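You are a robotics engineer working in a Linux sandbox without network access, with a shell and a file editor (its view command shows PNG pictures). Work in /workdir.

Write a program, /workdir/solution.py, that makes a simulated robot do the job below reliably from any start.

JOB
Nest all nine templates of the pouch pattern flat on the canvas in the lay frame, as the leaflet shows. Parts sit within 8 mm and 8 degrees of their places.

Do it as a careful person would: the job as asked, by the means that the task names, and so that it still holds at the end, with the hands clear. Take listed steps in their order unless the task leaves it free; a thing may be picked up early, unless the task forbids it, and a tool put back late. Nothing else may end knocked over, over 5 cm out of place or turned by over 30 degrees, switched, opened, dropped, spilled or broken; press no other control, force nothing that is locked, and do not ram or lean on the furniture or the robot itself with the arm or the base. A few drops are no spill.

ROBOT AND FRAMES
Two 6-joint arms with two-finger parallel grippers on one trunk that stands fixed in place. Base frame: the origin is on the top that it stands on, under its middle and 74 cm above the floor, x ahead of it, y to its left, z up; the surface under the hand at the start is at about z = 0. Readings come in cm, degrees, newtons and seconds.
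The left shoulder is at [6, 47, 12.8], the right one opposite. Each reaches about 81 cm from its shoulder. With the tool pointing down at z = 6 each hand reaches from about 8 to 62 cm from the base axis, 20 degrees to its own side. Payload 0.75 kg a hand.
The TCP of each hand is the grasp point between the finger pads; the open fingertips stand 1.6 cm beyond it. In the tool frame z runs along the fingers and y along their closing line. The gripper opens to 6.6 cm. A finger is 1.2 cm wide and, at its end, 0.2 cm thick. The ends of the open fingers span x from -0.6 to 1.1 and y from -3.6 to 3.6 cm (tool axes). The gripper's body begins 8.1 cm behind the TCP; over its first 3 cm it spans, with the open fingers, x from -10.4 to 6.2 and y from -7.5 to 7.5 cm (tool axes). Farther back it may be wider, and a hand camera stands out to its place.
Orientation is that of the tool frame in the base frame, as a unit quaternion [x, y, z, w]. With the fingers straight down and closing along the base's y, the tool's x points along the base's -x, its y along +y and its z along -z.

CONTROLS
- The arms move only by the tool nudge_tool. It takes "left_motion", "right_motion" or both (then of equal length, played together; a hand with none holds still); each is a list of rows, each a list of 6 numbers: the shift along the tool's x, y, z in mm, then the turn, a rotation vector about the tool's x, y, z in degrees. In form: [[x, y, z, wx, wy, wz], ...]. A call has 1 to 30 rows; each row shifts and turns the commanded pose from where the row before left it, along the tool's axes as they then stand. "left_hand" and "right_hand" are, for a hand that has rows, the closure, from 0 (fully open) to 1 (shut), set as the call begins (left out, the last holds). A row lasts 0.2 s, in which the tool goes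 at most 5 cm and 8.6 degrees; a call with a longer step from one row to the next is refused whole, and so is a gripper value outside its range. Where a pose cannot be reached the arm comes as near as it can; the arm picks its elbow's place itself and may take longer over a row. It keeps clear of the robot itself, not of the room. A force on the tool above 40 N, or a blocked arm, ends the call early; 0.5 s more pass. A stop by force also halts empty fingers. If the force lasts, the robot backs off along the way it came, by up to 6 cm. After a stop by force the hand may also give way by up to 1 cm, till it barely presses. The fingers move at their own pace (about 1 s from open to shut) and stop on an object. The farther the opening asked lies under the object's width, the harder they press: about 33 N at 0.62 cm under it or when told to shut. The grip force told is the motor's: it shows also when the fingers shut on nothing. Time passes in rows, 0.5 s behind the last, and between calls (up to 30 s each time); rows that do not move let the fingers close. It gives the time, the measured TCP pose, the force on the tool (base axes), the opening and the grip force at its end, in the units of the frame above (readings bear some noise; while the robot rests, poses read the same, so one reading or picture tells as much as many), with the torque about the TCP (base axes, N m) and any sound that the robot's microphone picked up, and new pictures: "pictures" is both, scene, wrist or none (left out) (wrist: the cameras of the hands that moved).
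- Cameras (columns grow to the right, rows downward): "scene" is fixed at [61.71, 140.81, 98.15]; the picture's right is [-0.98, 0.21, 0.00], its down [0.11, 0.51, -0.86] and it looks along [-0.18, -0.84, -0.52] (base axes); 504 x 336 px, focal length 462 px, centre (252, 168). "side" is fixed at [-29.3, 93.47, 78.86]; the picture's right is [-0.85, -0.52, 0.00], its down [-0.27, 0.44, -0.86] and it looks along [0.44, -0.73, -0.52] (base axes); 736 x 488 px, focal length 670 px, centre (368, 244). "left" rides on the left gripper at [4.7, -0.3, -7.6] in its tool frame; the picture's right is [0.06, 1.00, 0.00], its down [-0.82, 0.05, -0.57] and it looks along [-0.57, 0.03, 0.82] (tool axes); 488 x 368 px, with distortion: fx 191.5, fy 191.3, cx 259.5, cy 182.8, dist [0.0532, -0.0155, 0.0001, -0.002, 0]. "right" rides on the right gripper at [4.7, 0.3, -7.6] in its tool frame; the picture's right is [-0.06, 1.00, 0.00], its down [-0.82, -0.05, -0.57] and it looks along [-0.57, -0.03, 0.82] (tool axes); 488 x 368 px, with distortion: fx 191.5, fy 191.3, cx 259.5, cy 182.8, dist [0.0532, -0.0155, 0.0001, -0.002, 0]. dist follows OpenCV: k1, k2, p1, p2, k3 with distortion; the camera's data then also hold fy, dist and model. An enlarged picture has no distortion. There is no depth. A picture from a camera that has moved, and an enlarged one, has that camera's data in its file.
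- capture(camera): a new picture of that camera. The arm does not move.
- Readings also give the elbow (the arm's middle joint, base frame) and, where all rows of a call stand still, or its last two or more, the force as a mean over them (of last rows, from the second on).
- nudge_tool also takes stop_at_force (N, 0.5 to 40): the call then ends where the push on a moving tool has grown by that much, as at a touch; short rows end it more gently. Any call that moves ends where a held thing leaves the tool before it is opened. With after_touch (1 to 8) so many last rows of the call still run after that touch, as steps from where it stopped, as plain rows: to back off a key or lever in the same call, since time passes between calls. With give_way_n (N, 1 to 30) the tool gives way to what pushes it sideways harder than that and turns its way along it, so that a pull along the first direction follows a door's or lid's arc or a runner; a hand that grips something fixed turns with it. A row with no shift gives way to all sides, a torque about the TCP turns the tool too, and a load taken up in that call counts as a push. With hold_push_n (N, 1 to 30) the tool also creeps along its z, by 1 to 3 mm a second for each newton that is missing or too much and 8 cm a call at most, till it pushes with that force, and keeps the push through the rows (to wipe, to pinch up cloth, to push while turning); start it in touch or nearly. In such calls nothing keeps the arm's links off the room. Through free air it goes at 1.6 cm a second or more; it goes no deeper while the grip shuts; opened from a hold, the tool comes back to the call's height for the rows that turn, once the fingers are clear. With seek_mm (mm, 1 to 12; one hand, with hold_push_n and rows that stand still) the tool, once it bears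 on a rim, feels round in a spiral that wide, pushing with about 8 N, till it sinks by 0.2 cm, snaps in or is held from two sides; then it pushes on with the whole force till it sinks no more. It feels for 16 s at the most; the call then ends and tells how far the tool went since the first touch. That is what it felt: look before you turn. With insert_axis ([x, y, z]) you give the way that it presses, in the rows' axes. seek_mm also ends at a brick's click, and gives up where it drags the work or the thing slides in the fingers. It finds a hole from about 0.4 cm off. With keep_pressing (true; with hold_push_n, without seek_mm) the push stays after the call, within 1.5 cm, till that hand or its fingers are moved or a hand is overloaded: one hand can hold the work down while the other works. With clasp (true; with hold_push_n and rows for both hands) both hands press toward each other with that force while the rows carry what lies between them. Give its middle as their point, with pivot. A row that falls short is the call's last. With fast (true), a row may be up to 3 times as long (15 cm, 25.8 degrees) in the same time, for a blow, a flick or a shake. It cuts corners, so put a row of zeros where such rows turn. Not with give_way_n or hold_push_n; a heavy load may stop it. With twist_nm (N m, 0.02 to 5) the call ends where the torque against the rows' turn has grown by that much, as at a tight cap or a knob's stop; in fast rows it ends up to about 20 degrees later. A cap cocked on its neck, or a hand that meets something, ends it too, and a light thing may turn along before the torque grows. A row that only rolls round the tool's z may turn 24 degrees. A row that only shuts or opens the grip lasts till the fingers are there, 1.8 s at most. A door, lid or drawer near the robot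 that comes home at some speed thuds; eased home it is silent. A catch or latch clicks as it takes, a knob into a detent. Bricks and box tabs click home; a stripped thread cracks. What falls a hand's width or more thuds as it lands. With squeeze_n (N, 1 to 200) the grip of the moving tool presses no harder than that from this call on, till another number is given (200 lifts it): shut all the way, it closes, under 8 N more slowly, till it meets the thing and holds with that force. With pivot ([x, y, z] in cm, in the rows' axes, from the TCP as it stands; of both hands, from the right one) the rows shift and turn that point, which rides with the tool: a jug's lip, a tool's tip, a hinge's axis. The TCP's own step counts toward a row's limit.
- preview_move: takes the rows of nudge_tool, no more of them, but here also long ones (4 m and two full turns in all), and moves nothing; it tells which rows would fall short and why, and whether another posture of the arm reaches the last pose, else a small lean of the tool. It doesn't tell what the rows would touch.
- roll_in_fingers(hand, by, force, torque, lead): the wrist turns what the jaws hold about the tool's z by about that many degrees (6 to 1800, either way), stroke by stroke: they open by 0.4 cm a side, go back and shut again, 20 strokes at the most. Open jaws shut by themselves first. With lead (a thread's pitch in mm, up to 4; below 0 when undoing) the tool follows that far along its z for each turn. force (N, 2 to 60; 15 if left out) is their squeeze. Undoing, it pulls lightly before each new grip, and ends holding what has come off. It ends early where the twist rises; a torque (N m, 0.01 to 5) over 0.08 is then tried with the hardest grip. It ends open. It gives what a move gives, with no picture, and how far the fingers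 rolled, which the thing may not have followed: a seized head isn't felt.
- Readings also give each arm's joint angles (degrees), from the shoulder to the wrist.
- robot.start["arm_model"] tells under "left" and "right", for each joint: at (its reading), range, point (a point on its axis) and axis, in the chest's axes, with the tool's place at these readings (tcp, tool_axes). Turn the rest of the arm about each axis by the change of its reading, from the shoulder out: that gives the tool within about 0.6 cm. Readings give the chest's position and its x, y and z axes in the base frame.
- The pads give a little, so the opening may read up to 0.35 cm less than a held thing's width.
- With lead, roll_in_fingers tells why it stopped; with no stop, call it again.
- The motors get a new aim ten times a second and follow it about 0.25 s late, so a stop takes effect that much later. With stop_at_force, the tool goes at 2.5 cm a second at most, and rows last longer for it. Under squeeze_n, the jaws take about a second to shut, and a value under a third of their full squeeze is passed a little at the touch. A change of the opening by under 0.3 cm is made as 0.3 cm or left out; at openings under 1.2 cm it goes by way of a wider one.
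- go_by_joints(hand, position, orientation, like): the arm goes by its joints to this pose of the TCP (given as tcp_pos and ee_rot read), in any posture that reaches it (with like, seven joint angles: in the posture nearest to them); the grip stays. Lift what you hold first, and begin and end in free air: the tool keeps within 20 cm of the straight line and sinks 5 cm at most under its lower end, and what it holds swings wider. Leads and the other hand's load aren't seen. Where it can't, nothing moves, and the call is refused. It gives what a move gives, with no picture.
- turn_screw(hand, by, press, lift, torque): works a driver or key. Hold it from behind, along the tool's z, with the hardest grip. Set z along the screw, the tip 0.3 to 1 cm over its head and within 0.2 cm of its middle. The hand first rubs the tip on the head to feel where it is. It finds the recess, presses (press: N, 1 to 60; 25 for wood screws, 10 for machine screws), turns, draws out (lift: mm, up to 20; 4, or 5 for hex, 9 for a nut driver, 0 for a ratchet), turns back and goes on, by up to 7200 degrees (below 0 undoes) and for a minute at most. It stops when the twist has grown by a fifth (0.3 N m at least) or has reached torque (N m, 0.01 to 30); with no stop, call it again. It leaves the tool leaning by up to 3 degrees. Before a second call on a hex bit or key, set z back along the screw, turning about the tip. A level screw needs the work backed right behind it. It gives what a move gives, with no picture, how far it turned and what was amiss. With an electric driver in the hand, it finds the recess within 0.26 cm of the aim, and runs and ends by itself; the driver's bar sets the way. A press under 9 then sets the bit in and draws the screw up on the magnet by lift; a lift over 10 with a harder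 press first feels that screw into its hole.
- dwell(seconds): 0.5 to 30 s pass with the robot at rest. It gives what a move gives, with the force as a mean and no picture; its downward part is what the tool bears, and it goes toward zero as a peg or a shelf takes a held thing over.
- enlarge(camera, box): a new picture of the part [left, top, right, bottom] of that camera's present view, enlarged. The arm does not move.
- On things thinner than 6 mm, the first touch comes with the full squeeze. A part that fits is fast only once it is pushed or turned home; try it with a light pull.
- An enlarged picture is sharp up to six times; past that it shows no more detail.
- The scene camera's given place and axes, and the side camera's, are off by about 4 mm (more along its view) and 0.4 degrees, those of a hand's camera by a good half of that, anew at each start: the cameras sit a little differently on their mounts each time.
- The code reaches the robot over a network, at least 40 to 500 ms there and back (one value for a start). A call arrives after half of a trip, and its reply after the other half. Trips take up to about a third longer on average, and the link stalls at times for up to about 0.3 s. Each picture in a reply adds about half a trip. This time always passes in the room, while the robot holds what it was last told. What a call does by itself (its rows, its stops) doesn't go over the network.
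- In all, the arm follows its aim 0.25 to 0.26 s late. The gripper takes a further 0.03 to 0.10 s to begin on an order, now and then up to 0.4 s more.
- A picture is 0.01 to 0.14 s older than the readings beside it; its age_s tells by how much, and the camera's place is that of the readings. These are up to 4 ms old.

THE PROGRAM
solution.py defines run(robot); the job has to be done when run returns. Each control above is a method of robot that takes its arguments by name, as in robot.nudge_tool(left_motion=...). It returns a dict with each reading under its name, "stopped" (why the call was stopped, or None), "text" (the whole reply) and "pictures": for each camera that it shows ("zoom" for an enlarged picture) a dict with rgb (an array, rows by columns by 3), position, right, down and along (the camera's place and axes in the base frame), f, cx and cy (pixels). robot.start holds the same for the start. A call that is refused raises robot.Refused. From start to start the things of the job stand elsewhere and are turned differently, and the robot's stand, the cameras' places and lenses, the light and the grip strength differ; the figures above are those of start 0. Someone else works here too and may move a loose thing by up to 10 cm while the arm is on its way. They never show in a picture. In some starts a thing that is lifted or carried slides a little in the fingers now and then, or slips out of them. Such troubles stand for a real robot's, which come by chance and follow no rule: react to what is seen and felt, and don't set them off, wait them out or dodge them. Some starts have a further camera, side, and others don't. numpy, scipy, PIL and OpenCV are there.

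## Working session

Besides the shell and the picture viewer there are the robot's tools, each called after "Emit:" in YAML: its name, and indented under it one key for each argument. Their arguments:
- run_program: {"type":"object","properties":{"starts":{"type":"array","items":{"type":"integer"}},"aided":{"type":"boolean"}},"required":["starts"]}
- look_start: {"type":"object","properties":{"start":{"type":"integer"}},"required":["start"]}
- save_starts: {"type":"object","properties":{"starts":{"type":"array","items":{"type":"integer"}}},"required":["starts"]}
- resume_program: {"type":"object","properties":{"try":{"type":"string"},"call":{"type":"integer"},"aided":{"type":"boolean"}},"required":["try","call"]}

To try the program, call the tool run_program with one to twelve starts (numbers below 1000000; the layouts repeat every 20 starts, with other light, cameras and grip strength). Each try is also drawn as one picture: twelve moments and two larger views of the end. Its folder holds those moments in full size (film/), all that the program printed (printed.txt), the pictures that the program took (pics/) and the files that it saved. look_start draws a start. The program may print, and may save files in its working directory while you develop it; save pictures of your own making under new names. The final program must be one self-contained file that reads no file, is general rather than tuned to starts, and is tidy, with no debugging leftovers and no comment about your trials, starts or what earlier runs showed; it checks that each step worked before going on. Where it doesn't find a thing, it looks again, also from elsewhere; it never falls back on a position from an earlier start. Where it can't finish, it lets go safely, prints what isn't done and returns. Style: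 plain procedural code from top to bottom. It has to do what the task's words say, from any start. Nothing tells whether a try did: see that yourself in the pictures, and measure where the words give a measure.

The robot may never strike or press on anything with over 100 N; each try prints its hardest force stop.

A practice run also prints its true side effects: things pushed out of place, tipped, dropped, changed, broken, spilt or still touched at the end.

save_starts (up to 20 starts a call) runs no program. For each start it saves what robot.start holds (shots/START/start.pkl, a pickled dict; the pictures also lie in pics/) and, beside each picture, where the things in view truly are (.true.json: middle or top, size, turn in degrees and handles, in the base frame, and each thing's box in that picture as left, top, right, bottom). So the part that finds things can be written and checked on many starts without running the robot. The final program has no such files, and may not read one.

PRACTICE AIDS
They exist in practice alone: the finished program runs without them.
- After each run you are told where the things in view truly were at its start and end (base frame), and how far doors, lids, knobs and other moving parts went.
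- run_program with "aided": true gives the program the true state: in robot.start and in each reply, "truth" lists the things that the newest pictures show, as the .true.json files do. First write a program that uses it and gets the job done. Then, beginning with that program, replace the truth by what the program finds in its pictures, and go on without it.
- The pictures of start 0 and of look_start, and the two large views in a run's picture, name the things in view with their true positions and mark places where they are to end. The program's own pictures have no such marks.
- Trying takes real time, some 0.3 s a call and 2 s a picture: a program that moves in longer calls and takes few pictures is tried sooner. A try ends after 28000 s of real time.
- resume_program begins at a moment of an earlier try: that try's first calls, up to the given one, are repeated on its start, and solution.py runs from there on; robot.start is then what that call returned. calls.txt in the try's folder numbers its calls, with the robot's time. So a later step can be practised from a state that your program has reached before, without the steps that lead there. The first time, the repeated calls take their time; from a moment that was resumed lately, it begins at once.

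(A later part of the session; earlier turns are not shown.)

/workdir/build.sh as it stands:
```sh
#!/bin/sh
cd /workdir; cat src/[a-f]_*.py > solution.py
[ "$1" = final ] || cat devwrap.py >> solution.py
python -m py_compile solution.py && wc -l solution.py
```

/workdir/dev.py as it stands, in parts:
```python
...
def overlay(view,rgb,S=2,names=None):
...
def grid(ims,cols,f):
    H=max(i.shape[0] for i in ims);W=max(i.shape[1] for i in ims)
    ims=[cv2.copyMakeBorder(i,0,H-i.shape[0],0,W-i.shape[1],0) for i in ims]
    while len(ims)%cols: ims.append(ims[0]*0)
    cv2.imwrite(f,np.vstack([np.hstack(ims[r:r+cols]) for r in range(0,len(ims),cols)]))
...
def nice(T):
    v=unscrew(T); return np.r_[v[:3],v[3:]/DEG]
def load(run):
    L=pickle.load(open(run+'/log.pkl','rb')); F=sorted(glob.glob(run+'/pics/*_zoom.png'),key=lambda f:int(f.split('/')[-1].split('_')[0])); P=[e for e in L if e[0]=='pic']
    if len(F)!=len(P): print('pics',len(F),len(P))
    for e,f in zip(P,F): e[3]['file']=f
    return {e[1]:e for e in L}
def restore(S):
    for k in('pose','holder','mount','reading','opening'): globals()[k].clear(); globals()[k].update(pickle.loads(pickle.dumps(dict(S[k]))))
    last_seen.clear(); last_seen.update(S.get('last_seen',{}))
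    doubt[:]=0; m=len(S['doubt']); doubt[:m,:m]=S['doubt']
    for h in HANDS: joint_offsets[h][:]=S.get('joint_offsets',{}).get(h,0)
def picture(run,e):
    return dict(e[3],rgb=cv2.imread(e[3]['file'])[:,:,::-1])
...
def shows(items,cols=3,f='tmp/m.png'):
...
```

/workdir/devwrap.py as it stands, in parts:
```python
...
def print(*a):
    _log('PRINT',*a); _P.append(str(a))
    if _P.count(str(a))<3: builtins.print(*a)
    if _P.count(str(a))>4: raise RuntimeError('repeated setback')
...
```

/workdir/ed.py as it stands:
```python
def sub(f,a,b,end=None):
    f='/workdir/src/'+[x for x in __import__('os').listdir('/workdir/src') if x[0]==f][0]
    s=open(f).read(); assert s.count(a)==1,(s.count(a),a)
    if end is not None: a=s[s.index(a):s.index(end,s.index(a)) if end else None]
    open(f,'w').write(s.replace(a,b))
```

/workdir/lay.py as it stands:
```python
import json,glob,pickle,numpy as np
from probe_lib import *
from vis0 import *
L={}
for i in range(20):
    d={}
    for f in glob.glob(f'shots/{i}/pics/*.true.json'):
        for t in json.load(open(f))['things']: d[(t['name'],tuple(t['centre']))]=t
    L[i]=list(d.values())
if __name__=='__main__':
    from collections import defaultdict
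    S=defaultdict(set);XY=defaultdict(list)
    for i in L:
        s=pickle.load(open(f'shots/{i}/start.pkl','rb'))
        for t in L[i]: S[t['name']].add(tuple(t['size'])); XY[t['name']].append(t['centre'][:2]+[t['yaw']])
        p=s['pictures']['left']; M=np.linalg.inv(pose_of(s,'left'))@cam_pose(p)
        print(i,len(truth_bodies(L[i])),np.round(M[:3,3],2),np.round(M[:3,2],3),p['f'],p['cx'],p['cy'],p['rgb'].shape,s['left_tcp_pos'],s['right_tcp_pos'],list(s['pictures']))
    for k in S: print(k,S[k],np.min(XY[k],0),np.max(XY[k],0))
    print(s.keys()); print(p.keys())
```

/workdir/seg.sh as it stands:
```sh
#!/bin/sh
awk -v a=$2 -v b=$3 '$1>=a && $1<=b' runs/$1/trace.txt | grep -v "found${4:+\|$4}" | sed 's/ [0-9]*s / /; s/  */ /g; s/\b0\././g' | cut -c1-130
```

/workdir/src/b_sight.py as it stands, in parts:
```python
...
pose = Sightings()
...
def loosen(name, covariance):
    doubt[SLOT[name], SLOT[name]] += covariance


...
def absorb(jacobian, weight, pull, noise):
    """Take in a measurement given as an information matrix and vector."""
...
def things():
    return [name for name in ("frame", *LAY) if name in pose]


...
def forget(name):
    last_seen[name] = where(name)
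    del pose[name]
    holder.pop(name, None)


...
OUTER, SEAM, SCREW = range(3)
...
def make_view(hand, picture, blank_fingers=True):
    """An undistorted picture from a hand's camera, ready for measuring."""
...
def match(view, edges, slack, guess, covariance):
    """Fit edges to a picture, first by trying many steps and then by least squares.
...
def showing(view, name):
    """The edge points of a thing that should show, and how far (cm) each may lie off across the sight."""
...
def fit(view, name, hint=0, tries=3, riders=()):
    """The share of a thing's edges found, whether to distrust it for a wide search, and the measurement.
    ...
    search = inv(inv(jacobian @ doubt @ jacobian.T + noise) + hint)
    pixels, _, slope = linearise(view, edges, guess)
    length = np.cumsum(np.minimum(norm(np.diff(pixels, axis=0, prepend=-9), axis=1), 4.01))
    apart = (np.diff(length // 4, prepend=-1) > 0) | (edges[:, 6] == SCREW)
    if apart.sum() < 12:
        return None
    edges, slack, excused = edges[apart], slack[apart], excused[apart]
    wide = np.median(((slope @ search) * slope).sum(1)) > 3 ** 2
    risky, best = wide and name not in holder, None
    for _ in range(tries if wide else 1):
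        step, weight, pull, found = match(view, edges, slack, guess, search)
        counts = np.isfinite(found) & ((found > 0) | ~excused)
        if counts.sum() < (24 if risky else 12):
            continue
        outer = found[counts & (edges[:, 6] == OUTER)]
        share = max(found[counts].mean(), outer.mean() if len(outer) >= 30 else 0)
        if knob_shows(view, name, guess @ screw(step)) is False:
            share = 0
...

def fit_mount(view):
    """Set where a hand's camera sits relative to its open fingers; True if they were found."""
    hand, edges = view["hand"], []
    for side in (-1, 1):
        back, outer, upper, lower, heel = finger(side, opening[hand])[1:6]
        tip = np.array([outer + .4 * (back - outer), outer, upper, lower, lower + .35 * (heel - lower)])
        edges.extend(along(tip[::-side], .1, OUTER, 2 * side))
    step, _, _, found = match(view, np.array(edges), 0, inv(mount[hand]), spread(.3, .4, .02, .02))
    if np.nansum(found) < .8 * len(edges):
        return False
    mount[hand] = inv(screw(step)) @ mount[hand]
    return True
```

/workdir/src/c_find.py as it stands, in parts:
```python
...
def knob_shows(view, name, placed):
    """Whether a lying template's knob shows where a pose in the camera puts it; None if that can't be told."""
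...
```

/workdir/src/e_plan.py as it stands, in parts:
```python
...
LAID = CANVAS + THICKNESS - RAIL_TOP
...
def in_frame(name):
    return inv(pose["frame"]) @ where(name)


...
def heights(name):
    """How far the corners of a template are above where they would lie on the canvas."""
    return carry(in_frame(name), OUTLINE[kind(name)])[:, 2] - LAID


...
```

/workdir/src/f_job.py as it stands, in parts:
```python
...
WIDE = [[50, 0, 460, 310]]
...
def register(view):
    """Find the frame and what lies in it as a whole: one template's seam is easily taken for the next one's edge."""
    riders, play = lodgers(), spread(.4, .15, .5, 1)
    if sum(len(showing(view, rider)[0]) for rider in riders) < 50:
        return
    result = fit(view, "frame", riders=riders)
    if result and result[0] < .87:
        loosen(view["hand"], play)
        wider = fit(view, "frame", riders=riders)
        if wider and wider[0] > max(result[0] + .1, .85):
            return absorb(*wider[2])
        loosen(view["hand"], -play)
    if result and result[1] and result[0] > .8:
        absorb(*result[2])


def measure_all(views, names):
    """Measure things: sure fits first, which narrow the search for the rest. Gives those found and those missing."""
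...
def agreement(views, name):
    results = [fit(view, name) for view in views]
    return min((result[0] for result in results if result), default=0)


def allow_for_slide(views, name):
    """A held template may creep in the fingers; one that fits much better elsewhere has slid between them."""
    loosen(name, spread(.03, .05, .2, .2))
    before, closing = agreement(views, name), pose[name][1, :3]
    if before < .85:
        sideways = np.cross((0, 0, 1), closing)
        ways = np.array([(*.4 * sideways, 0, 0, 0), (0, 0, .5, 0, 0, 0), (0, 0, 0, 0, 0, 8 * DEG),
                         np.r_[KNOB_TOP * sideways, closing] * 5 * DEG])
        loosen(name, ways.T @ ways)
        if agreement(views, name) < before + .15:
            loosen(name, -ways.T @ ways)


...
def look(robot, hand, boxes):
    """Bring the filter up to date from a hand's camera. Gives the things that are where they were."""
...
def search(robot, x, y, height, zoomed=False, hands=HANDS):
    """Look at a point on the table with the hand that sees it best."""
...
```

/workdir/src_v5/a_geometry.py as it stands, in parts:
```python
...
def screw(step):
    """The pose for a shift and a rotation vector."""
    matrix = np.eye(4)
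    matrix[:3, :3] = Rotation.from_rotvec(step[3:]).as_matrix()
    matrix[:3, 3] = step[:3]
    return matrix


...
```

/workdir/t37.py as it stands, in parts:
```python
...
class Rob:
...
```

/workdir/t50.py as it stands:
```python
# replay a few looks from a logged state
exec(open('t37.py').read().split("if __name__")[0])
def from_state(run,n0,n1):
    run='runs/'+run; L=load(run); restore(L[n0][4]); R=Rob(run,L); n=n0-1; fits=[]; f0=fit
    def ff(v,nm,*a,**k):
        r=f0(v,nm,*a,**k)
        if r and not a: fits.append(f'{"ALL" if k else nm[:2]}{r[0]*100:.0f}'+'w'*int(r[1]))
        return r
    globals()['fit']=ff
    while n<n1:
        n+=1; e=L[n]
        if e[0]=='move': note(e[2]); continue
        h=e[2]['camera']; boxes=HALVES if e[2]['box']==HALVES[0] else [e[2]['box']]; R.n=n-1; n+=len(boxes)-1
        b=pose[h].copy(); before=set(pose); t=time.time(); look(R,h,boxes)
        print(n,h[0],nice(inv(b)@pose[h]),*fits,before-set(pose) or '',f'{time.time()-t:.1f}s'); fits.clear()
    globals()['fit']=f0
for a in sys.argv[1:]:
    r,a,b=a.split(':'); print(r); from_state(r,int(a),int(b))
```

```bash
cd /workdir && SRC=src_v3 python t52.py 3 gu,ta | cut -c1-200 | head -22; SRC=src_v5 python t52.py 3 gu,ta | cut -c1-200 | head -2; diff <(sed -n '/^def look/,/^def search/p' src_v3/f_job.py) <(sed -n '/^def look/,/^def search/p' src_v5/f_job.py)
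```

```text
gusset 180 mean [ 0.08 -0.04  0.1 ] rms [0.21 0.1  0.22] max [0.95 0.42 0.78] n>.3 [22  7 27]
tab 108 mean [-0.02 -0.02 -0.  ] rms [0.08 0.07 0.26] max [0.23 0.13 0.78] n>.3 [ 0  0 18]
017_start14 69 [ .4 .19 .29 -1.08 -.32 -.56] fr99w gu98 ERR [ .83 -. -.33]
017_start14 73 [ . . . . . -.] gu97 gu95 fr85w fr73w fr83w fr84w ERR [ .95 .12 -.23]

016_start0 29 [ .07 .11 -.44 -.3 .43 -.13] gu97 fr100 ERR [ .56 -.27 .96]
016_start0 33 [ .04 .03 .06 -.4 -.95 -.03] gu85 gu100 fr96w fr100 gu86 ERR [ .5 -.18 .78]

016_start10 85 [-.01 .02 -. . .15 -.06] fr100 gu100 bo100 ta71 ta23 ta71 ta71 ERR [-.12 .19 .88]
016_start10 91 [-.01 -.02 -.01 -.06 .1 .05] gu100w fr82 fr93 bo100 ta79 ta100 fr88 ta82 ERR [-.04 .09 .78]

017_start15 43 [ .22 -.32 .29 -1.29 -1.04 -.29] gu93 fr96w ERR [ .28 -.43 .58]
017_start15 48 [ . -. .02 -.15 -. .2 ] gu87 gu86 fr89w fr88w gu87 gu87 fr89w fr84 ERR [ .21 -.42 .57]
017_start15 54 [-.02 -.02 .02 -. -. -.12] gu89 gu87 fr93 fr61w gu89 gu87 fr87 fr41 ERR [ .19 -.39 .61]
017_start15 57 [ .01 .04 -.02 -.07 .01 .09] gu85 gu85 fr90 fr88 gu87 gu85 fr90 fr85 ERR [ .18 -.37 .65]

017_start11 63 [-.55 -.25 .03 1.83 -.12 .34] fr98w ta86 gu100 so100 ta86 ERR [-.1 .03 -.05]
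017_start11 67 [-.01 -.02 -.04 -.22 -. . ] fr100w fr84w ta76 ta100 fr84w ta77 ERR [-.23 -.01 -.37]
017_start11 71 [ .01 .02 .08 -.24 .29 -.17] fr100 fr91w ta88 ta91 fr91w ta88 ta91 ERR [-.21 -.04 -.59]
017_start11 76 [-.04 . .02 -.16 .28 -.01] fr97 fr85 ta97 ta96 fr85 ERR [-.17 -.07 -.62]

gusset 180 mean [-0.01 -0.01  0.03] rms [0.14 0.1  0.09] max [0.59 0.59 0.65] n>.3 [9 5 2]
tab 108 mean [-0.02 -0.02 -0.07] rms [0.08 0.06 0.22] max [0.26 0.13 0.73] n>.3 [ 0  0 11]
2,4c2
<     """Bring the filter up to date from a hand's camera, and forget what is no longer there."""
<     if held(hand):
<         loosen(held(hand), spread(.02, .02, .2, .2))
---
>     """Bring the filter up to date from a hand's camera. Gives the things that are where they were."""
5a4,5
>     if held(hand):
>         allow_for_slide(views, held(hand))
10a11
>     find(views, unknown())
17a19
>     find(views, [name for name in unknown() if name in missing])
19c21
<     return views, found
---
>     return found
22c24
< def search(robot, x, y, height, hands=HANDS):
---
> def search(robot, x, y, height, zoomed=False, hands=HANDS):
```

```bash
cd /workdir && python - <<'E'
exec(open('dev.py').read())
shows([('017_start11',67),('017_start15',43),('016_start4',27),('016_start10',85)],2)
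E
```

```text
(no output)
```

View /workdir/tmp/m.png

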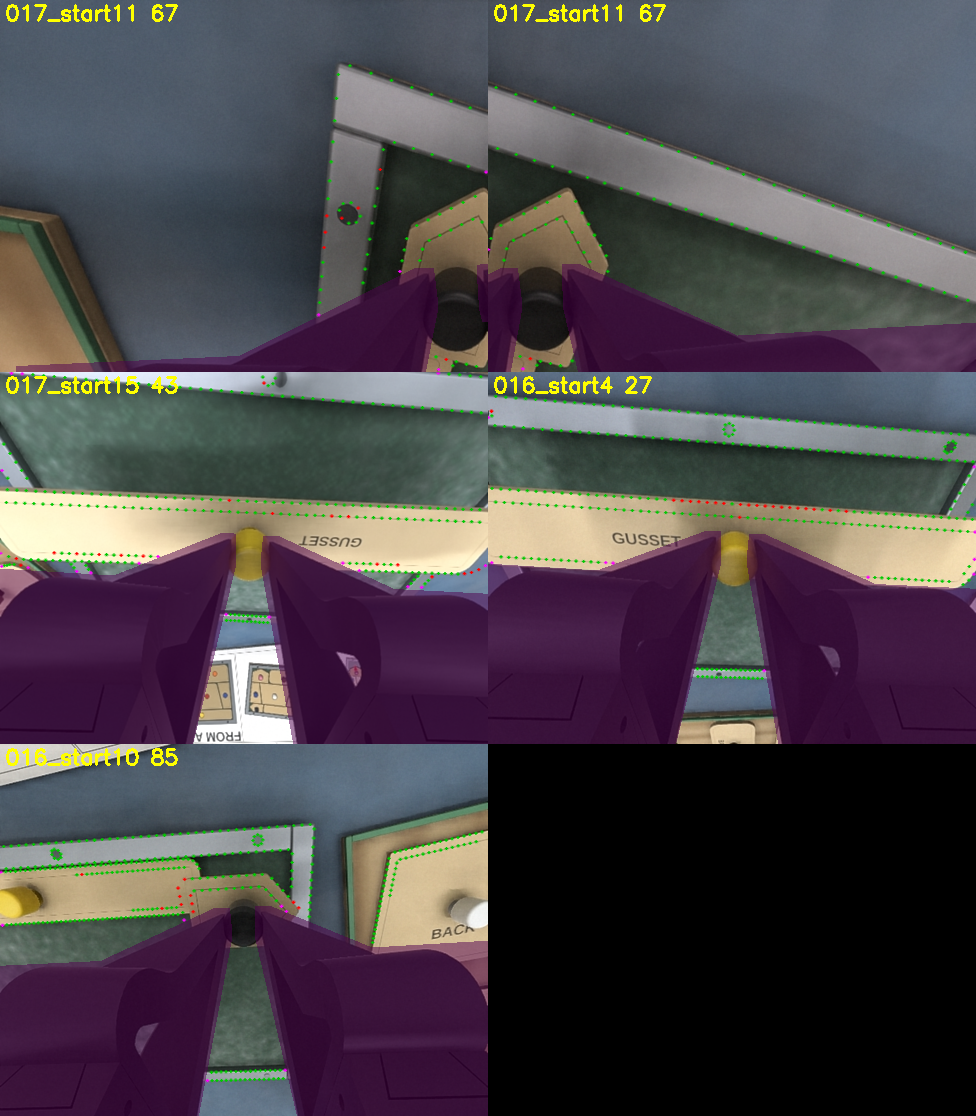

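```bash
cd /workdir && ./seg.sh 017_start15 14 62 settle; echo; ./seg.sh 017_start11 50 86 settle; echo; ./seg.sh 016_start4 14 45 settle
```

```text
14 look l d [ .01 -.01 -.01 -.01 -.01 .05] gu100
16 look l d [-.01 -. -.03 -.01 .05 .1 ] gu98
17 held 1.64
17 LOWER gusset 
19 PRINT DROP gusset [41.7 31.35 7.35]
21 FORGET gusset
21 PRINT forced drop of gusset
21 search [41.84 31.32 22. ]
23 look l d [ .06 -.05 .19 -.05 .37 -.21] fr98w fl81w fa90w po97 fl81 fa90
23 PICK left gusset pitch -23 head -100
25 look l d [-.12 .1 .08 .78 .11 .24] gu0w fr99w fl93w fa91 po100 gu81 fa100
25 PRINT the gusset has moved
25 PICK left gusset pitch 16 head 90
29 look l d [-.03 .17 .15 .1 -.26 -.29] gu86w po100w fl100 fa100 gu32 gu87w gu87w
33 look l d [ .37 .03 -.09 .56 -.16 1.14] gu99w fl77 po77 fa78 fl76 po100 fa50
35 look l d [-. .03 .01 .17 .12 -.04] gu100 fl86 po100 fa79 fl86 fa52
38 look l d [-.01 .03 .01 .25 .31 .16] gu85 fl77 po100 gu85 fl72 fa0
39 held 1.61
39 LOWER gusset aside
43 look l d [ .14 .29 .2 .17 -.76 -.66] gu93 gu93 fr97w
48 look l d [ .04 -.11 .08 -.39 -.1 .33] gu87 gu85 gu100 gu100 gu100 gu100 fr89w fr83w fr89w fr73
48 bring z1.00 off .69 [-.17 .36 -.64 3.52 .11 .15] gap 2.64 h .22 .49
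54 look l d [-.03 -. .04 .06 -.12 -.11] gu100 gu100 gu100 gu100 fr92w fr100w fr90
54 bring z1.00 off .25 [-.18 .13 .02 .2 .03 .21] gap 2.39 h 1.01 1.04
57 look l d [ . .01 -.02 -.15 . .06] gu100 gu100 gu100 gu100 fr88 fr100 fr88
57 bring z0.12 off .12 [-.08 -.02 .11 .08 . -.13] gap 2.25 h .23 .24
57 SLIDE gusset

50 look l d [-.02 -.39 -.08 .78 -.63 .33] fr100w gu100 so100 bo100
50 LAID gusset [-.06 -.02 . .01 -.01 -.08]
50 PICK right tab pitch 0 head -160
53 look r d [ .1 .15 -.02 -1. -2.03 -.47] so100w bo100 ta100 si1100 si2100
55 look r d [ .03 -. .02 .06 -.03 -.16] ta100w bo100 si1100
58 look r d [ .03 .01 .03 .01 -.11 . ] ta100
59 held 1.5
59 LOWER tab 
63 look r d [-.55 -.25 .03 1.82 -.12 .34] ta86 fr98w ta86 gu100 so100 ta86
67 look r d [-.01 -.02 -.04 -.22 -. . ] ta100 ta76 ta100 ta93 fr100w fr84w ta93 ta88 fr84w ta88
67 bring z1.00 off .55 [-.17 -.12 -.48 -1.83 4.92 -.04] gap .16 h .28 .81
71 look r d [ .01 .02 .08 -.25 .29 -.18] ta88 ta85 fr100 fr91w ta85 ta88 fr91w ta85 ta88
71 bring z1.00 off .11 [ .06 -.08 -.02 -.02 -.08 .07] gap .24 h .98 .99
76 look r d [-.04 . .02 -.15 .28 -.01] ta96 ta91 fr97 fr85 ta91 ta96 fr85 ta91
76 bring z0.12 off .09 [-.01 -.05 .08 -.48 -.35 -.15] gap .30 h .17 .22
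76 SLIDE tab
80 look r d [-.01 -. .02 -.02 .18 .07] ta96 ta91 fr97 fr88 ta91 ta96 fr88 ta91
80 bring z0.06 off .07 [-. .05 -.03 .22 -.36 -.29] gap .04 h .00 .04
82 search [17.08 .11 15. ]
85 look r d [ .54 -.1 .08 .27 .13 -.01] fr100w gu100 ta100
85 LAID tab [ .24 .13 -. .01 .01 -1.05]
85 PICK right side 1 pitch 16 head -120

15 look r d [ .37 .23 .02 -1.69 .49 -1.59] fr100w bo100w so100
15 PICK left gusset pitch 0 head 90
18 look l d [-.01 .02 .11 -.05 -.3 .05] gu100w fl100 fa100
20 look l d [-.04 .04 -.04 .04 -.04 -.02] gu100 fl100
23 look l d [-.01 -.01 . -.05 .04 .07] gu100 fl95
24 held 1.65
24 LOWER gusset aside
27 look l d [ .11 .12 -.11 .3 .51 -.16] fr100w gu82 gu82
32 look l d [ .02 -.07 .03 -.44 -.1 -.06] gu100 gu100 fr98w fr76 fr59
32 bring z1.00 off .14 [ .07 -.06 -.08 -.09 .28 -.06] gap 2.23 h .86 .98
36 look l d [-.01 .02 .06 -.35 -.07 .09] gu100 gu100 fr95w fr94
36 bring z0.12 off .15 [-.07 .05 -.09 .02 .3 .08] gap 2.34 h -.04 .09
36 SLIDE gusset
39 look l d [ .01 -.01 .03 -.19 -.04 -.06] gu100 gu100 fr100 fr97
39 bring z0.06 off .13 [ .03 .07 -.05 .06 .31 .13] gap 2.34 h -.06 .08
41 search [33.15 3.55 15. ]
43 look l d [ .04 -.09 . .77 .18 .1 ] fr100 gu100w
43 LAID gusset [-.01 .11 . -.01 .01 .03]
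43 PICK right gusset pitch -15 head -80
```

```bash
cd /workdir && python - <<'E'
exec(open('dev.py').read())
run='runs/016_start4'; L=load(run); e=L[27]; p=picture(run,e); ims=[cv2.resize(p['rgb'][:,:,::-1],None,fx=2,fy=2,interpolation=cv2.INTER_CUBIC)[150:480]]
restore(e[4]); v=make_view('left',p); measure_all([v],things()); ims.append(overlay(v,p['rgb'],2)[150:480]); print(nice(inv(e[4]['pose']['gusset'])@pose['gusset']))
for s in range(6):
    chance=np.random.default_rng(s); restore(e[4]); allow_for_slide([v],'gusset'); measure_all([v],things()); d=nice(inv(e[4]['pose']['gusset'])@pose['gusset']); print(d)
    if abs(d[:3]).max()>.4 and len(ims)<3: ims.append(overlay(v,p['rgb'],2)[150:480])
grid(ims,1,'tmp/m.png')
E
```

```text
[-0.04  0.03  0.03  0.22  0.25  0.02]
[-0.    0.55  0.28  2.03  0.01 -0.11]
[-0.04  0.03  0.03  0.21  0.25  0.02]
[-0.04  0.03  0.03  0.21  0.24  0.02]
[ 0.01  0.59  0.18  1.66 -0.24 -0.18]
[-0.04  0.03  0.03  0.22  0.25  0.02]
[-0.    0.55  0.31  1.95  0.01 -0.11]
```

View /workdir/tmp/m.png

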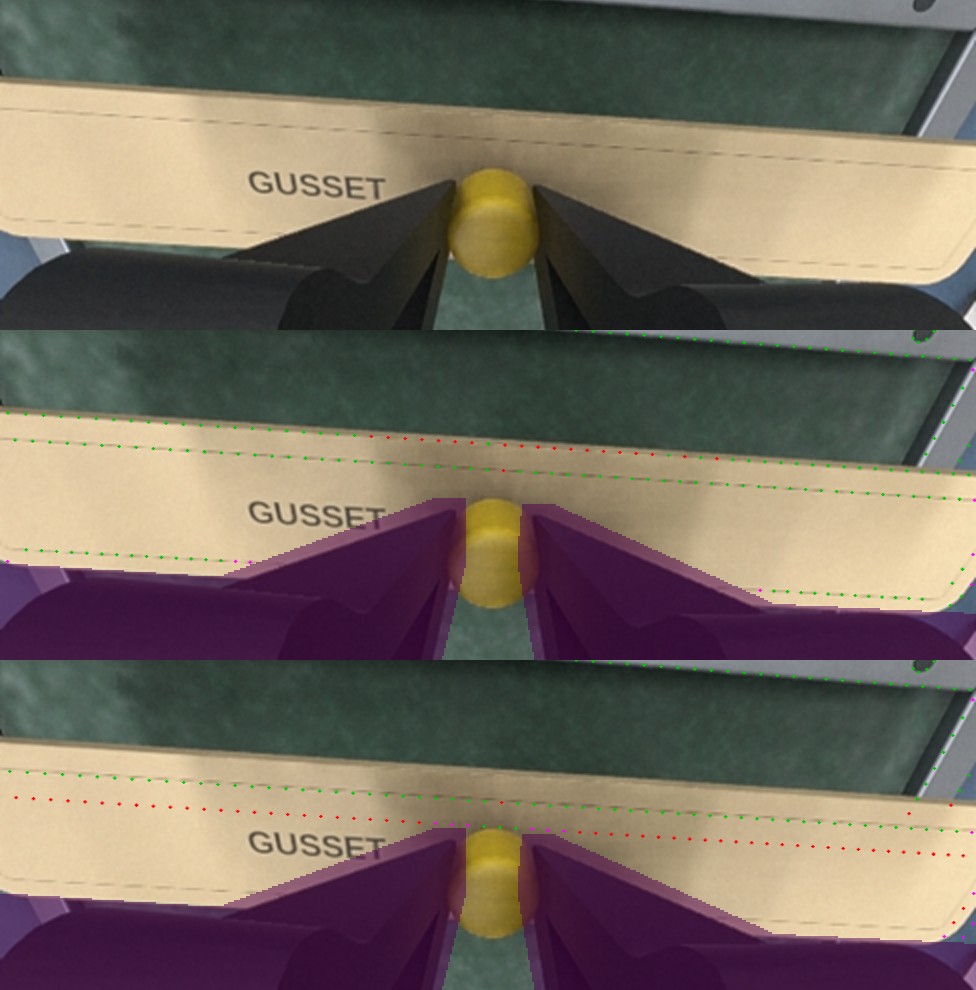

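```bash
cd /workdir && cat > e53.py <<'E'
exec(open('ed.py').read())
sub('b','''    risky, best = wide and name not in holder, None
''','''    risky, results = wide and name not in holder, []
    for _ in range(tries if wide else 1):
        step, weight, pull, found = match(view, edges, slack, guess, search)
        counts = np.isfinite(found) & ((found > 0) | ~excused)
        if counts.sum() < (24 if risky else 12):
            continue
        # Seams may be too faint to show, so the outline alone can do; but fits compete with all their points.
        overall, outer = found[counts].mean(), found[counts & (edges[:, 6] == OUTER)]
        share = max(overall, outer.mean() if len(outer) >= 30 else 0)
        if knob_shows(view, name, guess @ screw(step)) is False:
            overall = share = 0
        results.append((overall, (share, risky, (jacobian, weight, pull, noise * (20 if riders else 1)))))
        if overall > .97:
            break
    return max(results, key=lambda result: result[0], default=(0, None))[1]


''','def fit_mount')
sub('f','''    if sum(len(showing(view, rider)[0]) for rider in riders) < 50:
        return
    result = fit(view, "frame", riders=riders)
    if result and result[0] < .87:
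        loosen(view["hand"], play)
        wider = fit(view, "frame", riders=riders)
        if wider and wider[0] > max(result[0] + .1, .85):
            return absorb(*wider[2])
        loosen(view["hand"], -play)
    if result and result[1] and result[0] > .8:
''','''    crowded = sum(len(showing(view, rider)[0]) for rider in riders) > 50
    result = fit(view, "frame", riders=riders)
    if result and result[0] < (.87 if crowded else .4):
        loosen(view["hand"], play)
        wider = fit(view, "frame", riders=riders)
        if wider and wider[0] > max(result[0] + .1, .85 if crowded else .75):
            return absorb(*wider[2])
        loosen(view["hand"], -play)
    if result and crowded and result[1] and result[0] > .8:
''')
sub('f','''    if before < .85:
''','''    if before < .9:
''')
sub('f','''        if agreement(views, name) < before + .15:''','''        if agreement(views, name) < before + .1:''')
E
python e53.py; python t50.py 017_start15:634:647 017_start15:686:687;  time python t52.py 3 gu,ta | cut -c1-200
```

```text
017_start15
635 l [-0.09 -0.73 -0.06 -0.81 -0.12 -0.04] fl85 fl100 fl86 fl100 ALL19w ALL85w ALL94w si100 fa100 fl100 fl85 fr53 gu100 fr67 fl85 fr100  0.3s
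641 l [ 0.01  0.03  0.03 -0.07 -0.01  0.06] fl83 fl100 fl86 fl100 ALL100 ALL99 si100 fa100 fl100 fl81 fr100 fr94 gu100 fl81  0.2s
647 l [-0.02 -0.02  0.    0.05  0.11  0.  ] fl81 fl100 fl81 fl100 ALL100 ALL98 si100 fa100 fl100 fl81 gu100 fr100 fr92 fl81 fr92  0.2s
017_start15
687 l [ 0.01 -0.77 -0.26 -0.34 -0.02  0.06] fl88 fl100 fl90 fl100 ALL16w ALL89w ALL100w si100w fa100 fl100 fl88 fr100 fr95 fl88  0.3s
gusset 180 mean [-0.02 -0.01  0.02] rms [0.14 0.05 0.05] max [0.59 0.12 0.15] n>.3 [9 0 0]
tab 108 mean [-0.02 -0.03 -0.09] rms [0.08 0.06 0.22] max [0.26 0.13 0.73] n>.3 [0 0 9]
017_start11 63 [-.55 -.25 .04 1.82 -.12 .34] ta86 ta93 ALL98w fr98w ta86 gu100 so100 ta86 ERR [-.11 .03 -.06]
017_start11 67 [-.01 -.02 -.04 -.22 -. . ] ta100 ta76 ta100 ta93 ALL87w ALL100w fr100w fr84w ta93 ta88 fr84w ta88 ERR [-.26 -.01 -.6 ]
017_start11 71 [ .01 .02 .08 -.24 .29 -.18] ta88 ta85 ta88 ta85 ALL91w ALL100 fr100 fr91w ta85 ta88 fr91w ta85 ta88 ERR [-.21 -.02 -.73]

017_start15 43 [ .14 .29 .2 .17 -.75 -.66] gu93 ALL96w gu93 fr99w ERR [-.43 -.4 .68]
017_start15 48 [ .03 -.09 .08 -.35 -.1 .35] gu88 gu84 gu100 gu100 ALL83w ALL89w gu100 gu100 fr89w fr83w fr89w fr80 ERR [-.54 -.09 .05]
017_start15 54 [-.02 -.01 .04 .03 -.12 -.14] gu100 gu100 ALL100w ALL91w gu100 gu100 fr90w fr100w fr88 ERR [-.59 -.08 .02]

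016_start10 85 [-.01 .02 -. . .15 -.06] ta71 ta80 ALL100 fr100 gu100 bo100 ta71 ta71 ERR [-.08 .15 .78]
016_start10 91 [-.01 -.01 -.01 -.01 .07 .04] ta86 ta100 ta100 ta100 ALL92w ALL93 gu100 fr82 fr93 bo100 ta100 ta100 fr82 ERR [-.01 -.06 -.28]

016_start0 163 [-.25 .16 -.02 1.57 1.14 -3.03] ta95 ALL99w fr100 gu100 ta95 ERR [ .06 -.13 .35]
016_start0 166 [ .12 -.13 .11 -.29 .08 .03] ta96 ta100 ALL86w ALL87w ALL88 gu98 fr76 fr88 ta96 ta100 fr76 fr85 ERR [-.04 -.04 .2 ]

017_start14 69 [ .39 -.32 -.02 -1.08 .3 -.18] gu98 ALL100w fr100w gu98 ERR [ .09 -.06 -.08]
017_start14 73 [-.07 -.1 -.08 -.15 -.1 .03] gu95 gu97 ALL99w ALL91w gu97 gu95 fr97w fr91 fr92 ERR [ .17 -.04 .15]

real	1m23.953s
user	2m44.952s
sys	0m1.162s
```

```bash
cd /workdir && time python t52.py 1 si,fa,bo,po,so,fl | cut -c1-200
```

```text
side 1 54 mean [ 0.03 -0.02 -0.  ] rms [0.07 0.08 0.08] max [0.19 0.18 0.2 ] n>.3 [0 0 0]
face 39 mean [ 0.01 -0.    0.02] rms [0.04 0.06 0.05] max [0.13 0.17 0.14] n>.3 [0 0 0]
side 2 30 mean [-0.01 -0.02 -0.01] rms [0.05 0.07 0.04] max [0.14 0.14 0.09] n>.3 [0 0 0]
body 30 mean [ 0.   -0.04  0.  ] rms [0.05 0.06 0.04] max [0.09 0.14 0.09] n>.3 [0 0 0]
pocket 27 mean [-0.   -0.03  0.03] rms [0.07 0.07 0.1 ] max [0.12 0.14 0.34] n>.3 [0 0 1]
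sole 30 mean [ 0.02 -0.02  0.  ] rms [0.07 0.05 0.06] max [0.21 0.12 0.12] n>.3 [0 0 0]
flap 24 mean [-0.01  0.01  0.06] rms [0.07 0.09 0.07] max [0.12 0.17 0.14] n>.3 [0 0 0]
016_start4 300 [ .06 .4 -.16 .13 .7 .4 ] po75 po77 ALL99w fr99 po75 gu100 fa96 bo100 po75 ERR [-.12 -.05 .17]
016_start4 306 [ .03 .17 -.22 1.76 -1.47 -.31] po93 po95 ALL95w ALL78w fr78w po98 po95 fr80w fr78w fr80w fr84w fr100w fr77w ERR [-.12 -.09 .34]

016_start3 398 [-.07 -.03 -.02 .28 -.16 -.02] so90 so90 ALL99w so90 fr100w po100 so90 ERR [ .18 -.02 .05]
016_start3 404 [-.06 .08 .03 -.01 -.24 -.04] so100 so93 ALL99w ALL100w so93 so100 po98 fa100w fr97 bo100w bo100 fr95 so94 ERR [ .21 -.11 -.02]

017_start19 110 [ .07 -.23 -.27 .04 -.07 .21] si92 ALL100w gu100 fr100 si92 si92 ERR [ .04 .06 -.08]
017_start19 114 [-.04 .01 -.03 .09 -.02 -.09] si93 si100 ALL99w ALL100w gu100 si100 fr98w si100 ERR [ .03 -.03 -.15]
017_start19 118 [-.01 .01 -.01 .03 .02 -.04] si100 si100 ALL100 ALL100w gu100 si100 fr100 si100 ERR [ .08 -.06 -.09]
017_start19 123 [ .01 .01 . . .04 -.07] si100 si100 ALL100 ALL100w gu100 si100 fr97 si100 ERR [ .01 . -.2 ]

017_start11 98 [ .01 .01 .02 .26 -.19 -.09] si86 si86 ALL98w si86 fr100w si86 ERR [-.04 .09 -.03]
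017_start11 101 [ .03 .13 -.12 .36 .37 -.02] si100 si93 ALL100w si100 si93 fr97w gu100w ERR [.03 . .13]
017_start11 107 [ .02 .01 -.05 .14 .02 -.01] si100 si98 ALL100w si100 si95 fr100 gu100w ERR [ .06 -.08 .2 ]

016_start2 97 [-.08 -.01 .08 -.4 .06 -.19] si100 ALL100w fr98w si100 gu100 bo100 ERR [.06 .1 . ]
016_start2 100 [ .01 -.02 .03 -.05 .31 .1 ] si100 si100 ALL100w ALL96w fr96w si100 fr100w si98 ERR [ .19 .02 -.12]

real	1m16.880s
user	2m31.030s
sys	0m0.836s
```

```bash
cd /workdir && cat > t53.py <<'E'
# forget each just-laid template and see whether it is found again, and flat
exec(open('t37.py').read().split("if __name__")[0])
import re
def one(run):
    L=load(run); R=Rob(run,L); out=[]
    for l in open(run+'/trace.txt'):
        m=re.search(r'^(\d+).*LAID (\w+(?: [12])?)',l)
        if not m: continue
        n,name=int(m[1]),m[2]; e=L[n]; restore(e[4]); h=e[2]['camera']; R.n=n-1; look(R,h,WIDE)
        if name not in pose: continue
        ref=in_frame(name); forget(name); R.n=n-1; look(R,h,WIDE)
        if name not in pose: out.append(f'{name}:NONE'); continue
        hh=heights(name).max(); d=norm((inv(ref)@in_frame(name))[:2,3]); out.append(f'{name[:2]}:{hh:.2f}'+(f'/d{d:.2f}' if d>.15 else ''))
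    return run[5:]+' '+' '.join(out)
import multiprocessing as mp
with mp.Pool(2) as p:
    for s in p.map(one,sorted(glob.glob('runs/015_*')),1): print(s)
E
time python t53.py
```

```text
015_start11 gu:-0.45/d0.33 ta:0.12/d0.15 si:-0.24 fa:-0.24 si:-0.21 bo:0.07 po:-0.13 so:0.01 fl:-0.16
015_start17 gu:0.01 ta:-0.40/d0.24 si:-0.15 si:-0.08 fa:-0.04 si:0.07 bo:-0.08 po:-0.02 so:0.16 fl:0.04
015_start30 gu:0.04 ta:-0.75/d0.45 si:0.04 si:0.02 fa:-0.14 si:0.04 bo:-0.09 po:0.06 so:0.02 fl:0.12
015_start32 gu:0.12 gu:-0.05 ta:-0.32/d0.21 si:-0.10 si:-0.06 fa:-0.03 si:-0.03 bo:-0.10 po:-0.11 so:0.12 fl:0.03
015_start33 gu:-0.46/d0.52 ta:-0.07 si:-0.31/d0.23 si:-0.25 fa:0.06 si:-0.02 bo:0.07 po:-0.12 so:-0.08 fl:0.05
015_start36 gu:-0.03 ta:-0.02 si:-0.32/d0.21 fa:-0.22 si:-0.14 bo:-0.10 po:-0.09 so:-0.07 fl:-0.00
015_start38 gu:0.18 ta:-0.15/d0.18 si:0.02 si:-0.42/d0.29 fa:-0.11 si:-0.15 bo:0.05 po:-0.07 so:0.05 fl:0.08
015_start39 gu:-0.77/d0.59 gu:-0.35/d0.30 ta:0.07 si:0.02 si:-0.36/d0.19 fa:0.02 si:-0.13 bo:0.08 po:0.02 so:0.04 fl:0.10
015_start6 gu:-0.00 ta:-0.44/d0.25 si:-0.15 si:-0.02 fa:-0.09 si:-0.02 bo:-0.18 po:-0.03 so:0.03 fl:0.05
015_start7 gu:0.01 ta:-0.30/d0.17 si:-0.01 si:-0.05 fa:-0.12 si:-0.03 bo:-0.02 po:0.03 so:0.00 fl:0.06
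015_start9 gu:0.02 ta:-0.27 si:0.03 si:0.01 fa:-0.11 si:0.08 bo:-0.12 po:-0.02 so:0.12 fl:0.06
real	0m48.376s
user	1m34.544s
sys	0m0.686s
```

```bash
cd /workdir && rm -rf src_v6 && cp -r src src_v6 && ./build.sh && (cat devdrop2.py; echo "_SEED=1;_MAXD=2;_PA=.4;_FR=9") >> solution.py
```

```text
1537 solution.py
```

Emit:
run_program:
  starts: [11,15,6,9,16,17]
  aided: true

```text
start 11: the program ran to its end; ended at 1333 s after 590 calls; force stops 0; side effects: none; picture: runs/018_start11/film.png
truly, at the start (base frame, cm): lay frame middle [28.0, 3.9, 1.0], turned -14.0 degrees; gusset template middle [34.2, 48.5, 2.1], turned 2.0 degrees; tab template middle [39.6, -35.5, 2.1], turned -57.0 degrees; side template middle [29.2, -34.0, 2.1], turned -97.0 degrees; face panel template middle [44.2, 37.8, 2.1], turned 92.0 degrees; body panel template middle [38.2, -24.5, 2.1], turned -97.0 degrees; side template middle [17.0, -28.0, 2.1], turned 177.0 degrees; flap template middle [33.3, 37.5, 2.1], turned 92.0 degrees; sole panel template middle [27.3, -22.8, 2.1], turned -97.0 degrees; pocket template middle [23.5, 37.2, 2.1], turned 2.0 degrees; pouch fittings board middle [28.2, -26.7, 0.6], turned -97.0 degrees; pouch parts board middle [34.4, 41.0, 0.6], turned -88.0 degrees
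truly, at the end (base frame, cm): lay frame middle [28.0, 3.9, 1.0], turned -14.0 degrees; gusset template middle [28.9, -4.9, 2.6], turned -14.0 degrees; tab template middle [14.0, -1.1, 2.6], turned 165.0 degrees; side template middle [15.3, 5.5, 2.6], turned -14.0 degrees; face panel template middle [33.2, 1.0, 2.6], turned 166.0 degrees; body panel template middle [22.5, 3.7, 2.6], turned 166.0 degrees; side template middle [39.7, -0.8, 2.6], turned 166.0 degrees; flap template middle [38.7, 8.2, 2.6], turned 166.0 degrees; sole panel template middle [27.4, 10.9, 2.6], turned -14.0 degrees; pocket template middle [18.2, 13.3, 2.6], turned 166.0 degrees; pouch parts board middle [34.4, 41.0, 0.6], turned -88.0 degrees; pouch fittings board middle [28.2, -26.7, 0.6], turned -97.0 degrees
forced drop of side 1
forced drop of body
All nine templates lie in their places.

start 15: the program ran to its end; ended at 1307 s after 602 calls; force stops 0; side effects: none; picture: runs/018_start15/film.png
truly, at the start (base frame, cm): lay frame middle [35.3, -3.6, 1.0], turned -105.0 degrees; gusset template middle [41.7, 41.4, 2.1], turned 14.0 degrees; tab template middle [26.1, -42.0, 2.1], turned 0.0 degrees; side template middle [39.7, -42.9, 2.1], turned -90.0 degrees; face panel template middle [53.8, 33.0, 2.1], turned 104.0 degrees; body panel template middle [47.4, -32.3, 2.1], turned -90.0 degrees; side template middle [25.9, -31.1, 2.1], turned 0.0 degrees; flap template middle [43.2, 30.4, 2.1], turned 104.0 degrees; sole panel template middle [36.3, -32.0, 2.1], turned -90.0 degrees; pocket template middle [33.6, 28.1, 2.1], turned 14.0 degrees; pouch fittings board middle [37.7, -35.8, 0.6], turned -90.0 degrees; pouch leaflet middle [66.0, -5.6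, 13.3], turned -88.0 degrees; pouch parts board middle [43.5, 34.1, 0.6], turned -76.0 degrees
truly, at the end (base frame, cm): lay frame middle [35.3, -3.6, 1.0], turned -105.0 degrees; gusset template middle [44.1, -2.9, 2.6], turned -105.0 degrees; tab template middle [40.2, -17.5, 2.6], turned -106.0 degrees; side template middle [40.2, 8.0, 2.6], turned -105.0 degrees; face panel template middle [38.4, 1.4, 2.6], turned -105.0 degrees; body panel template middle [35.5, -9.1, 2.6], turned -105.0 degrees; side template middle [33.6, -16.2, 2.6], turned 76.0 degrees; flap template middle [31.3, 7.3, 2.6], turned -105.0 degrees; sole panel template middle [28.3, -4.0, 2.6], turned 75.0 degrees; pocket template middle [25.9, -13.1, 2.6], turned -105.0 degrees; pouch fittings board middle [37.7, -35.8, 0.6], turned -90.0 degrees; pouch parts board middle [43.5, 34.1, 0.6], turned -76.0 degrees
forced drop of side 2
the tab has moved
forced drop of sole
All nine templates lie in their places.

start 6: the program ran to its end; ended at 942 s after 415 calls; force stops 0; side effects: none; picture: runs/018_start6/film.png
truly, at the start (base frame, cm): lay frame middle [35.2, 7.3, 1.0], turned -89.0 degrees; gusset template middle [33.5, 47.0, 2.1], turned -2.0 degrees; tab template middle [17.1, -29.9, 2.1], turned 33.0 degrees; side template middle [27.6, -32.8, 2.1], turned -103.0 degrees; face panel template middle [42.9, 35.7, 2.1], turned 88.0 degrees; body panel template middle [37.5, -24.3, 2.1], turned -103.0 degrees; side template middle [16.9, -18.2, 2.1], turned -13.0 degrees; flap template middle [32.0, 36.0, 2.1], turned 88.0 degrees; sole panel template middle [26.8, -21.4, 2.1], turned -103.0 degrees; pocket template middle [23.1, 34.8, 2.1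], turned 12.0 degrees; pouch fittings board middle [27.3, -25.5, 0.6], turned -103.0 degrees; pouch leaflet middle [61.5, 3.2, 13.3], turned -91.0 degrees; pouch parts board middle [33.3, 39.5, 0.6], turned -92.0 degrees
truly, at the end (base frame, cm): lay frame middle [35.2, 7.3, 1.0], turned -89.0 degrees; gusset template middle [43.4, 10.5, 2.6], turned -89.0 degrees; tab template middle [43.6, -4.8, 2.6], turned -88.0 degrees; side template middle [36.6, 20.1, 2.6], turned -89.0 degrees; face panel template middle [36.7, 13.1, 2.6], turned -89.0 degrees; body panel template middle [37.0, 2.1, 2.6], turned -89.0 degrees; side template middle [37.2, -5.2, 2.6], turned 91.0 degrees; flap template middle [28.4, 16.7, 2.6], turned -89.0 degrees; sole panel template middle [28.6, 5.0, 2.6], turned 91.0 degrees; pocket template middle [28.8, -4.4, 2.6], turned -89.0 degrees; pouch parts board middle [33.3, 39.5, 0.6], turned -92.0 degrees; pouch fittings board middle [27.3, -25.5, 0.6], turned -103.0 degrees
forced drop of gusset
forced drop of body
All nine templates lie in their places.

start 9: the program ran to its end; ended at 815 s after 385 calls; force stops 0; side effects: none; picture: runs/018_start9/film.png
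truly, at the start (base frame, cm): lay frame middle [38.3, 1.2, 1.0], turned 89.0 degrees; gusset template middle [34.5, 39.2, 2.1], turned 3.0 degrees; tab template middle [26.3, -34.4, 2.1], turned -13.0 degrees; side template middle [37.7, -37.7, 2.1], turned -99.0 degrees; face panel template middle [44.8, 28.8, 2.1], turned 93.0 degrees; body panel template middle [47.0, -28.5, 2.1], turned -99.0 degrees; side template middle [25.9, -23.9, 2.1], turned -9.0 degrees; flap template middle [33.9, 28.1, 2.1], turned 93.0 degrees; sole panel template middle [36.1, -26.4, 2.1], turned -99.0 degrees; pocket template middle [24.2, 27.6, 2.1], turned 3.0 degrees; pouch fittings board middle [36.8, -30.4, 0.6], turned -99.0 degrees; pouch parts board middle [34.9, 31.7, 0.6], turned -87.0 degrees; pouch leaflet middle [64.3, 15.4, 13.3], turned -90.0 degrees
truly, at the end (base frame, cm): lay frame middle [38.3, 1.2, 1.0], turned 89.0 degrees; gusset template middle [46.6, 4.0, 2.6], turned -91.0 degrees; tab template middle [46.5, -11.2, 2.6], turned -91.0 degrees; side template middle [40.1, 13.8, 2.6], turned -91.0 degrees; face panel template middle [40.0, 6.9, 2.6], turned -90.0 degrees; body panel template middle [39.9, -4.1, 2.6], turned -91.0 degrees; side template middle [39.8, -11.5, 2.6], turned 89.0 degrees; flap template middle [31.8, 10.7, 2.6], turned -91.0 degrees; sole panel template middle [31.7, -0.9, 2.6], turned -91.0 degrees; pocket template middle [31.4, -10.4, 2.6], turned -91.0 degrees; pouch parts board middle [34.9, 31.7, 0.6], turned -87.0 degrees; pouch fittings board middle [36.8, -30.4, 0.6], turned -99.0 degrees; pouch leaflet middle [64.3, 15.4, 13.3], turned -90.0 degrees
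forced drop of tab
forced drop of side 1
All nine templates lie in their places.

start 16: the program ran to its end; ended at 1494 s after 673 calls; force stops 0; side effects: none; picture: runs/018_start16/film.png
truly, at the start (base frame, cm): lay frame middle [28.5, 6.8, 1.0], turned 150.0 degrees; gusset template middle [37.9, 50.7, 2.1], turned 4.0 degrees; tab template middle [20.7, -35.6, 2.1], turned 71.0 degrees; side template middle [35.6, -35.6, 2.1], turned -84.0 degrees; face panel template middle [48.4, 40.5, 2.1], turned 94.0 degrees; body panel template middle [42.1, -24.2, 2.1], turned -84.0 degrees; side template middle [20.6, -25.4, 2.1], turned 6.0 degrees; flap template middle [37.5, 39.7, 2.1], turned 94.0 degrees; sole panel template middle [31.0, -25.1, 2.1], turned -84.0 degrees; pocket template middle [26.5, 36.8, 2.1], turned -48.0 degrees; pouch fittings board middle [32.8, -28.8, 0.6], turned -84.0 degrees; pouch leaflet middle [60.6, 8.4, 13.3], turned -90.0 degrees; pouch parts board middle [38.4, 43.3, 0.6], turned -86.0 degrees
truly, at the end (base frame, cm): lay frame middle [27.7, 5.0, 1.0], turned 149.0 degrees; gusset template middle [26.2, -3.8, 2.6], turned -31.0 degrees; tab template middle [13.2, 3.9, 2.6], turned 149.0 degrees; side template middle [16.0, 9.9, 2.6], turned -30.0 degrees; face panel template middle [32.0, 0.3, 2.6], turned 149.0 degrees; body panel template middle [22.4, 6.0, 2.6], turned 150.0 degrees; side template middle [37.9, -2.7, 2.6], turned 149.0 degrees; flap template middle [39.3, 5.9, 2.6], turned 149.0 degrees; sole panel template middle [29.3, 11.9, 2.6], turned -31.0 degrees; pocket template middle [21.3, 16.8, 2.6], turned 149.0 degrees; pouch parts board middle [38.4, 43.3, 0.6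], turned -86.0 degrees; pouch fittings board middle [32.8, -28.8, 0.6], turned -84.0 degrees
the tab is not where it was
forced drop of body
the gusset has moved
the side 1 is not where it was
forced drop of side 1
All nine templates lie in their places.

start 17: the program ran to its end; ended at 846 s after 428 calls; force stops 0; side effects: none; picture: runs/018_start17/film.png
truly, at the start (base frame, cm): lay frame middle [37.7, 7.2, 1.0], turned -87.0 degrees; gusset template middle [37.7, 50.7, 2.1], turned -8.0 degrees; tab template middle [17.0, -33.8, 2.1], turned 170.0 degrees; side template middle [31.5, -35.4, 2.1], turned -100.0 degrees; face panel template middle [42.1, 39.3, 2.1], turned 78.0 degrees; body panel template middle [40.9, -26.3, 2.1], turned -100.0 degrees; side template middle [19.9, -21.4, 2.1], turned -10.0 degrees; flap template middle [31.4, 41.6, 2.1], turned 78.0 degrees; sole panel template middle [30.0, -24.1, 2.1], turned -100.0 degrees; pocket template middle [21.1, 46.0, 2.1], turned -85.0 degrees; pouch fittings board middle [30.7, -28.1, 0.6], turned -100.0 degrees; pouch leaflet middle [61.8, 6.3, 13.3], turned -90.0 degrees; pouch parts board middle [33.3, 44.7, 0.6], turned -102.0 degrees
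truly, at the end (base frame, cm): lay frame middle [37.7, 7.2, 1.0], turned -87.0 degrees; gusset template middle [45.8, 10.6, 2.6], turned -87.0 degrees; tab template middle [46.6, -4.4, 2.6], turned -87.0 degrees; side template middle [38.6, 19.9, 2.6], turned -86.0 degrees; face panel template middle [39.0, 13.1, 2.6], turned -87.0 degrees; body panel template middle [39.6, 2.1, 2.6], turned -87.0 degrees; side template middle [39.9, -5.3, 2.6], turned 93.0 degrees; flap template middle [30.5, 16.3, 2.6], turned -87.0 degrees; sole panel template middle [31.2, 4.7, 2.6], turned 93.0 degrees; pocket template middle [31.7, -4.8, 2.6], turned -87.0 degrees; pouch parts board middle [33.3, 44.7, 0.6], turned -102.0 degrees; pouch fittings board middle [30.7, -28.1, 0.6], turned -100.0 degrees
forced drop of gusset
forced drop of tab
All nine templates lie in their places.
```

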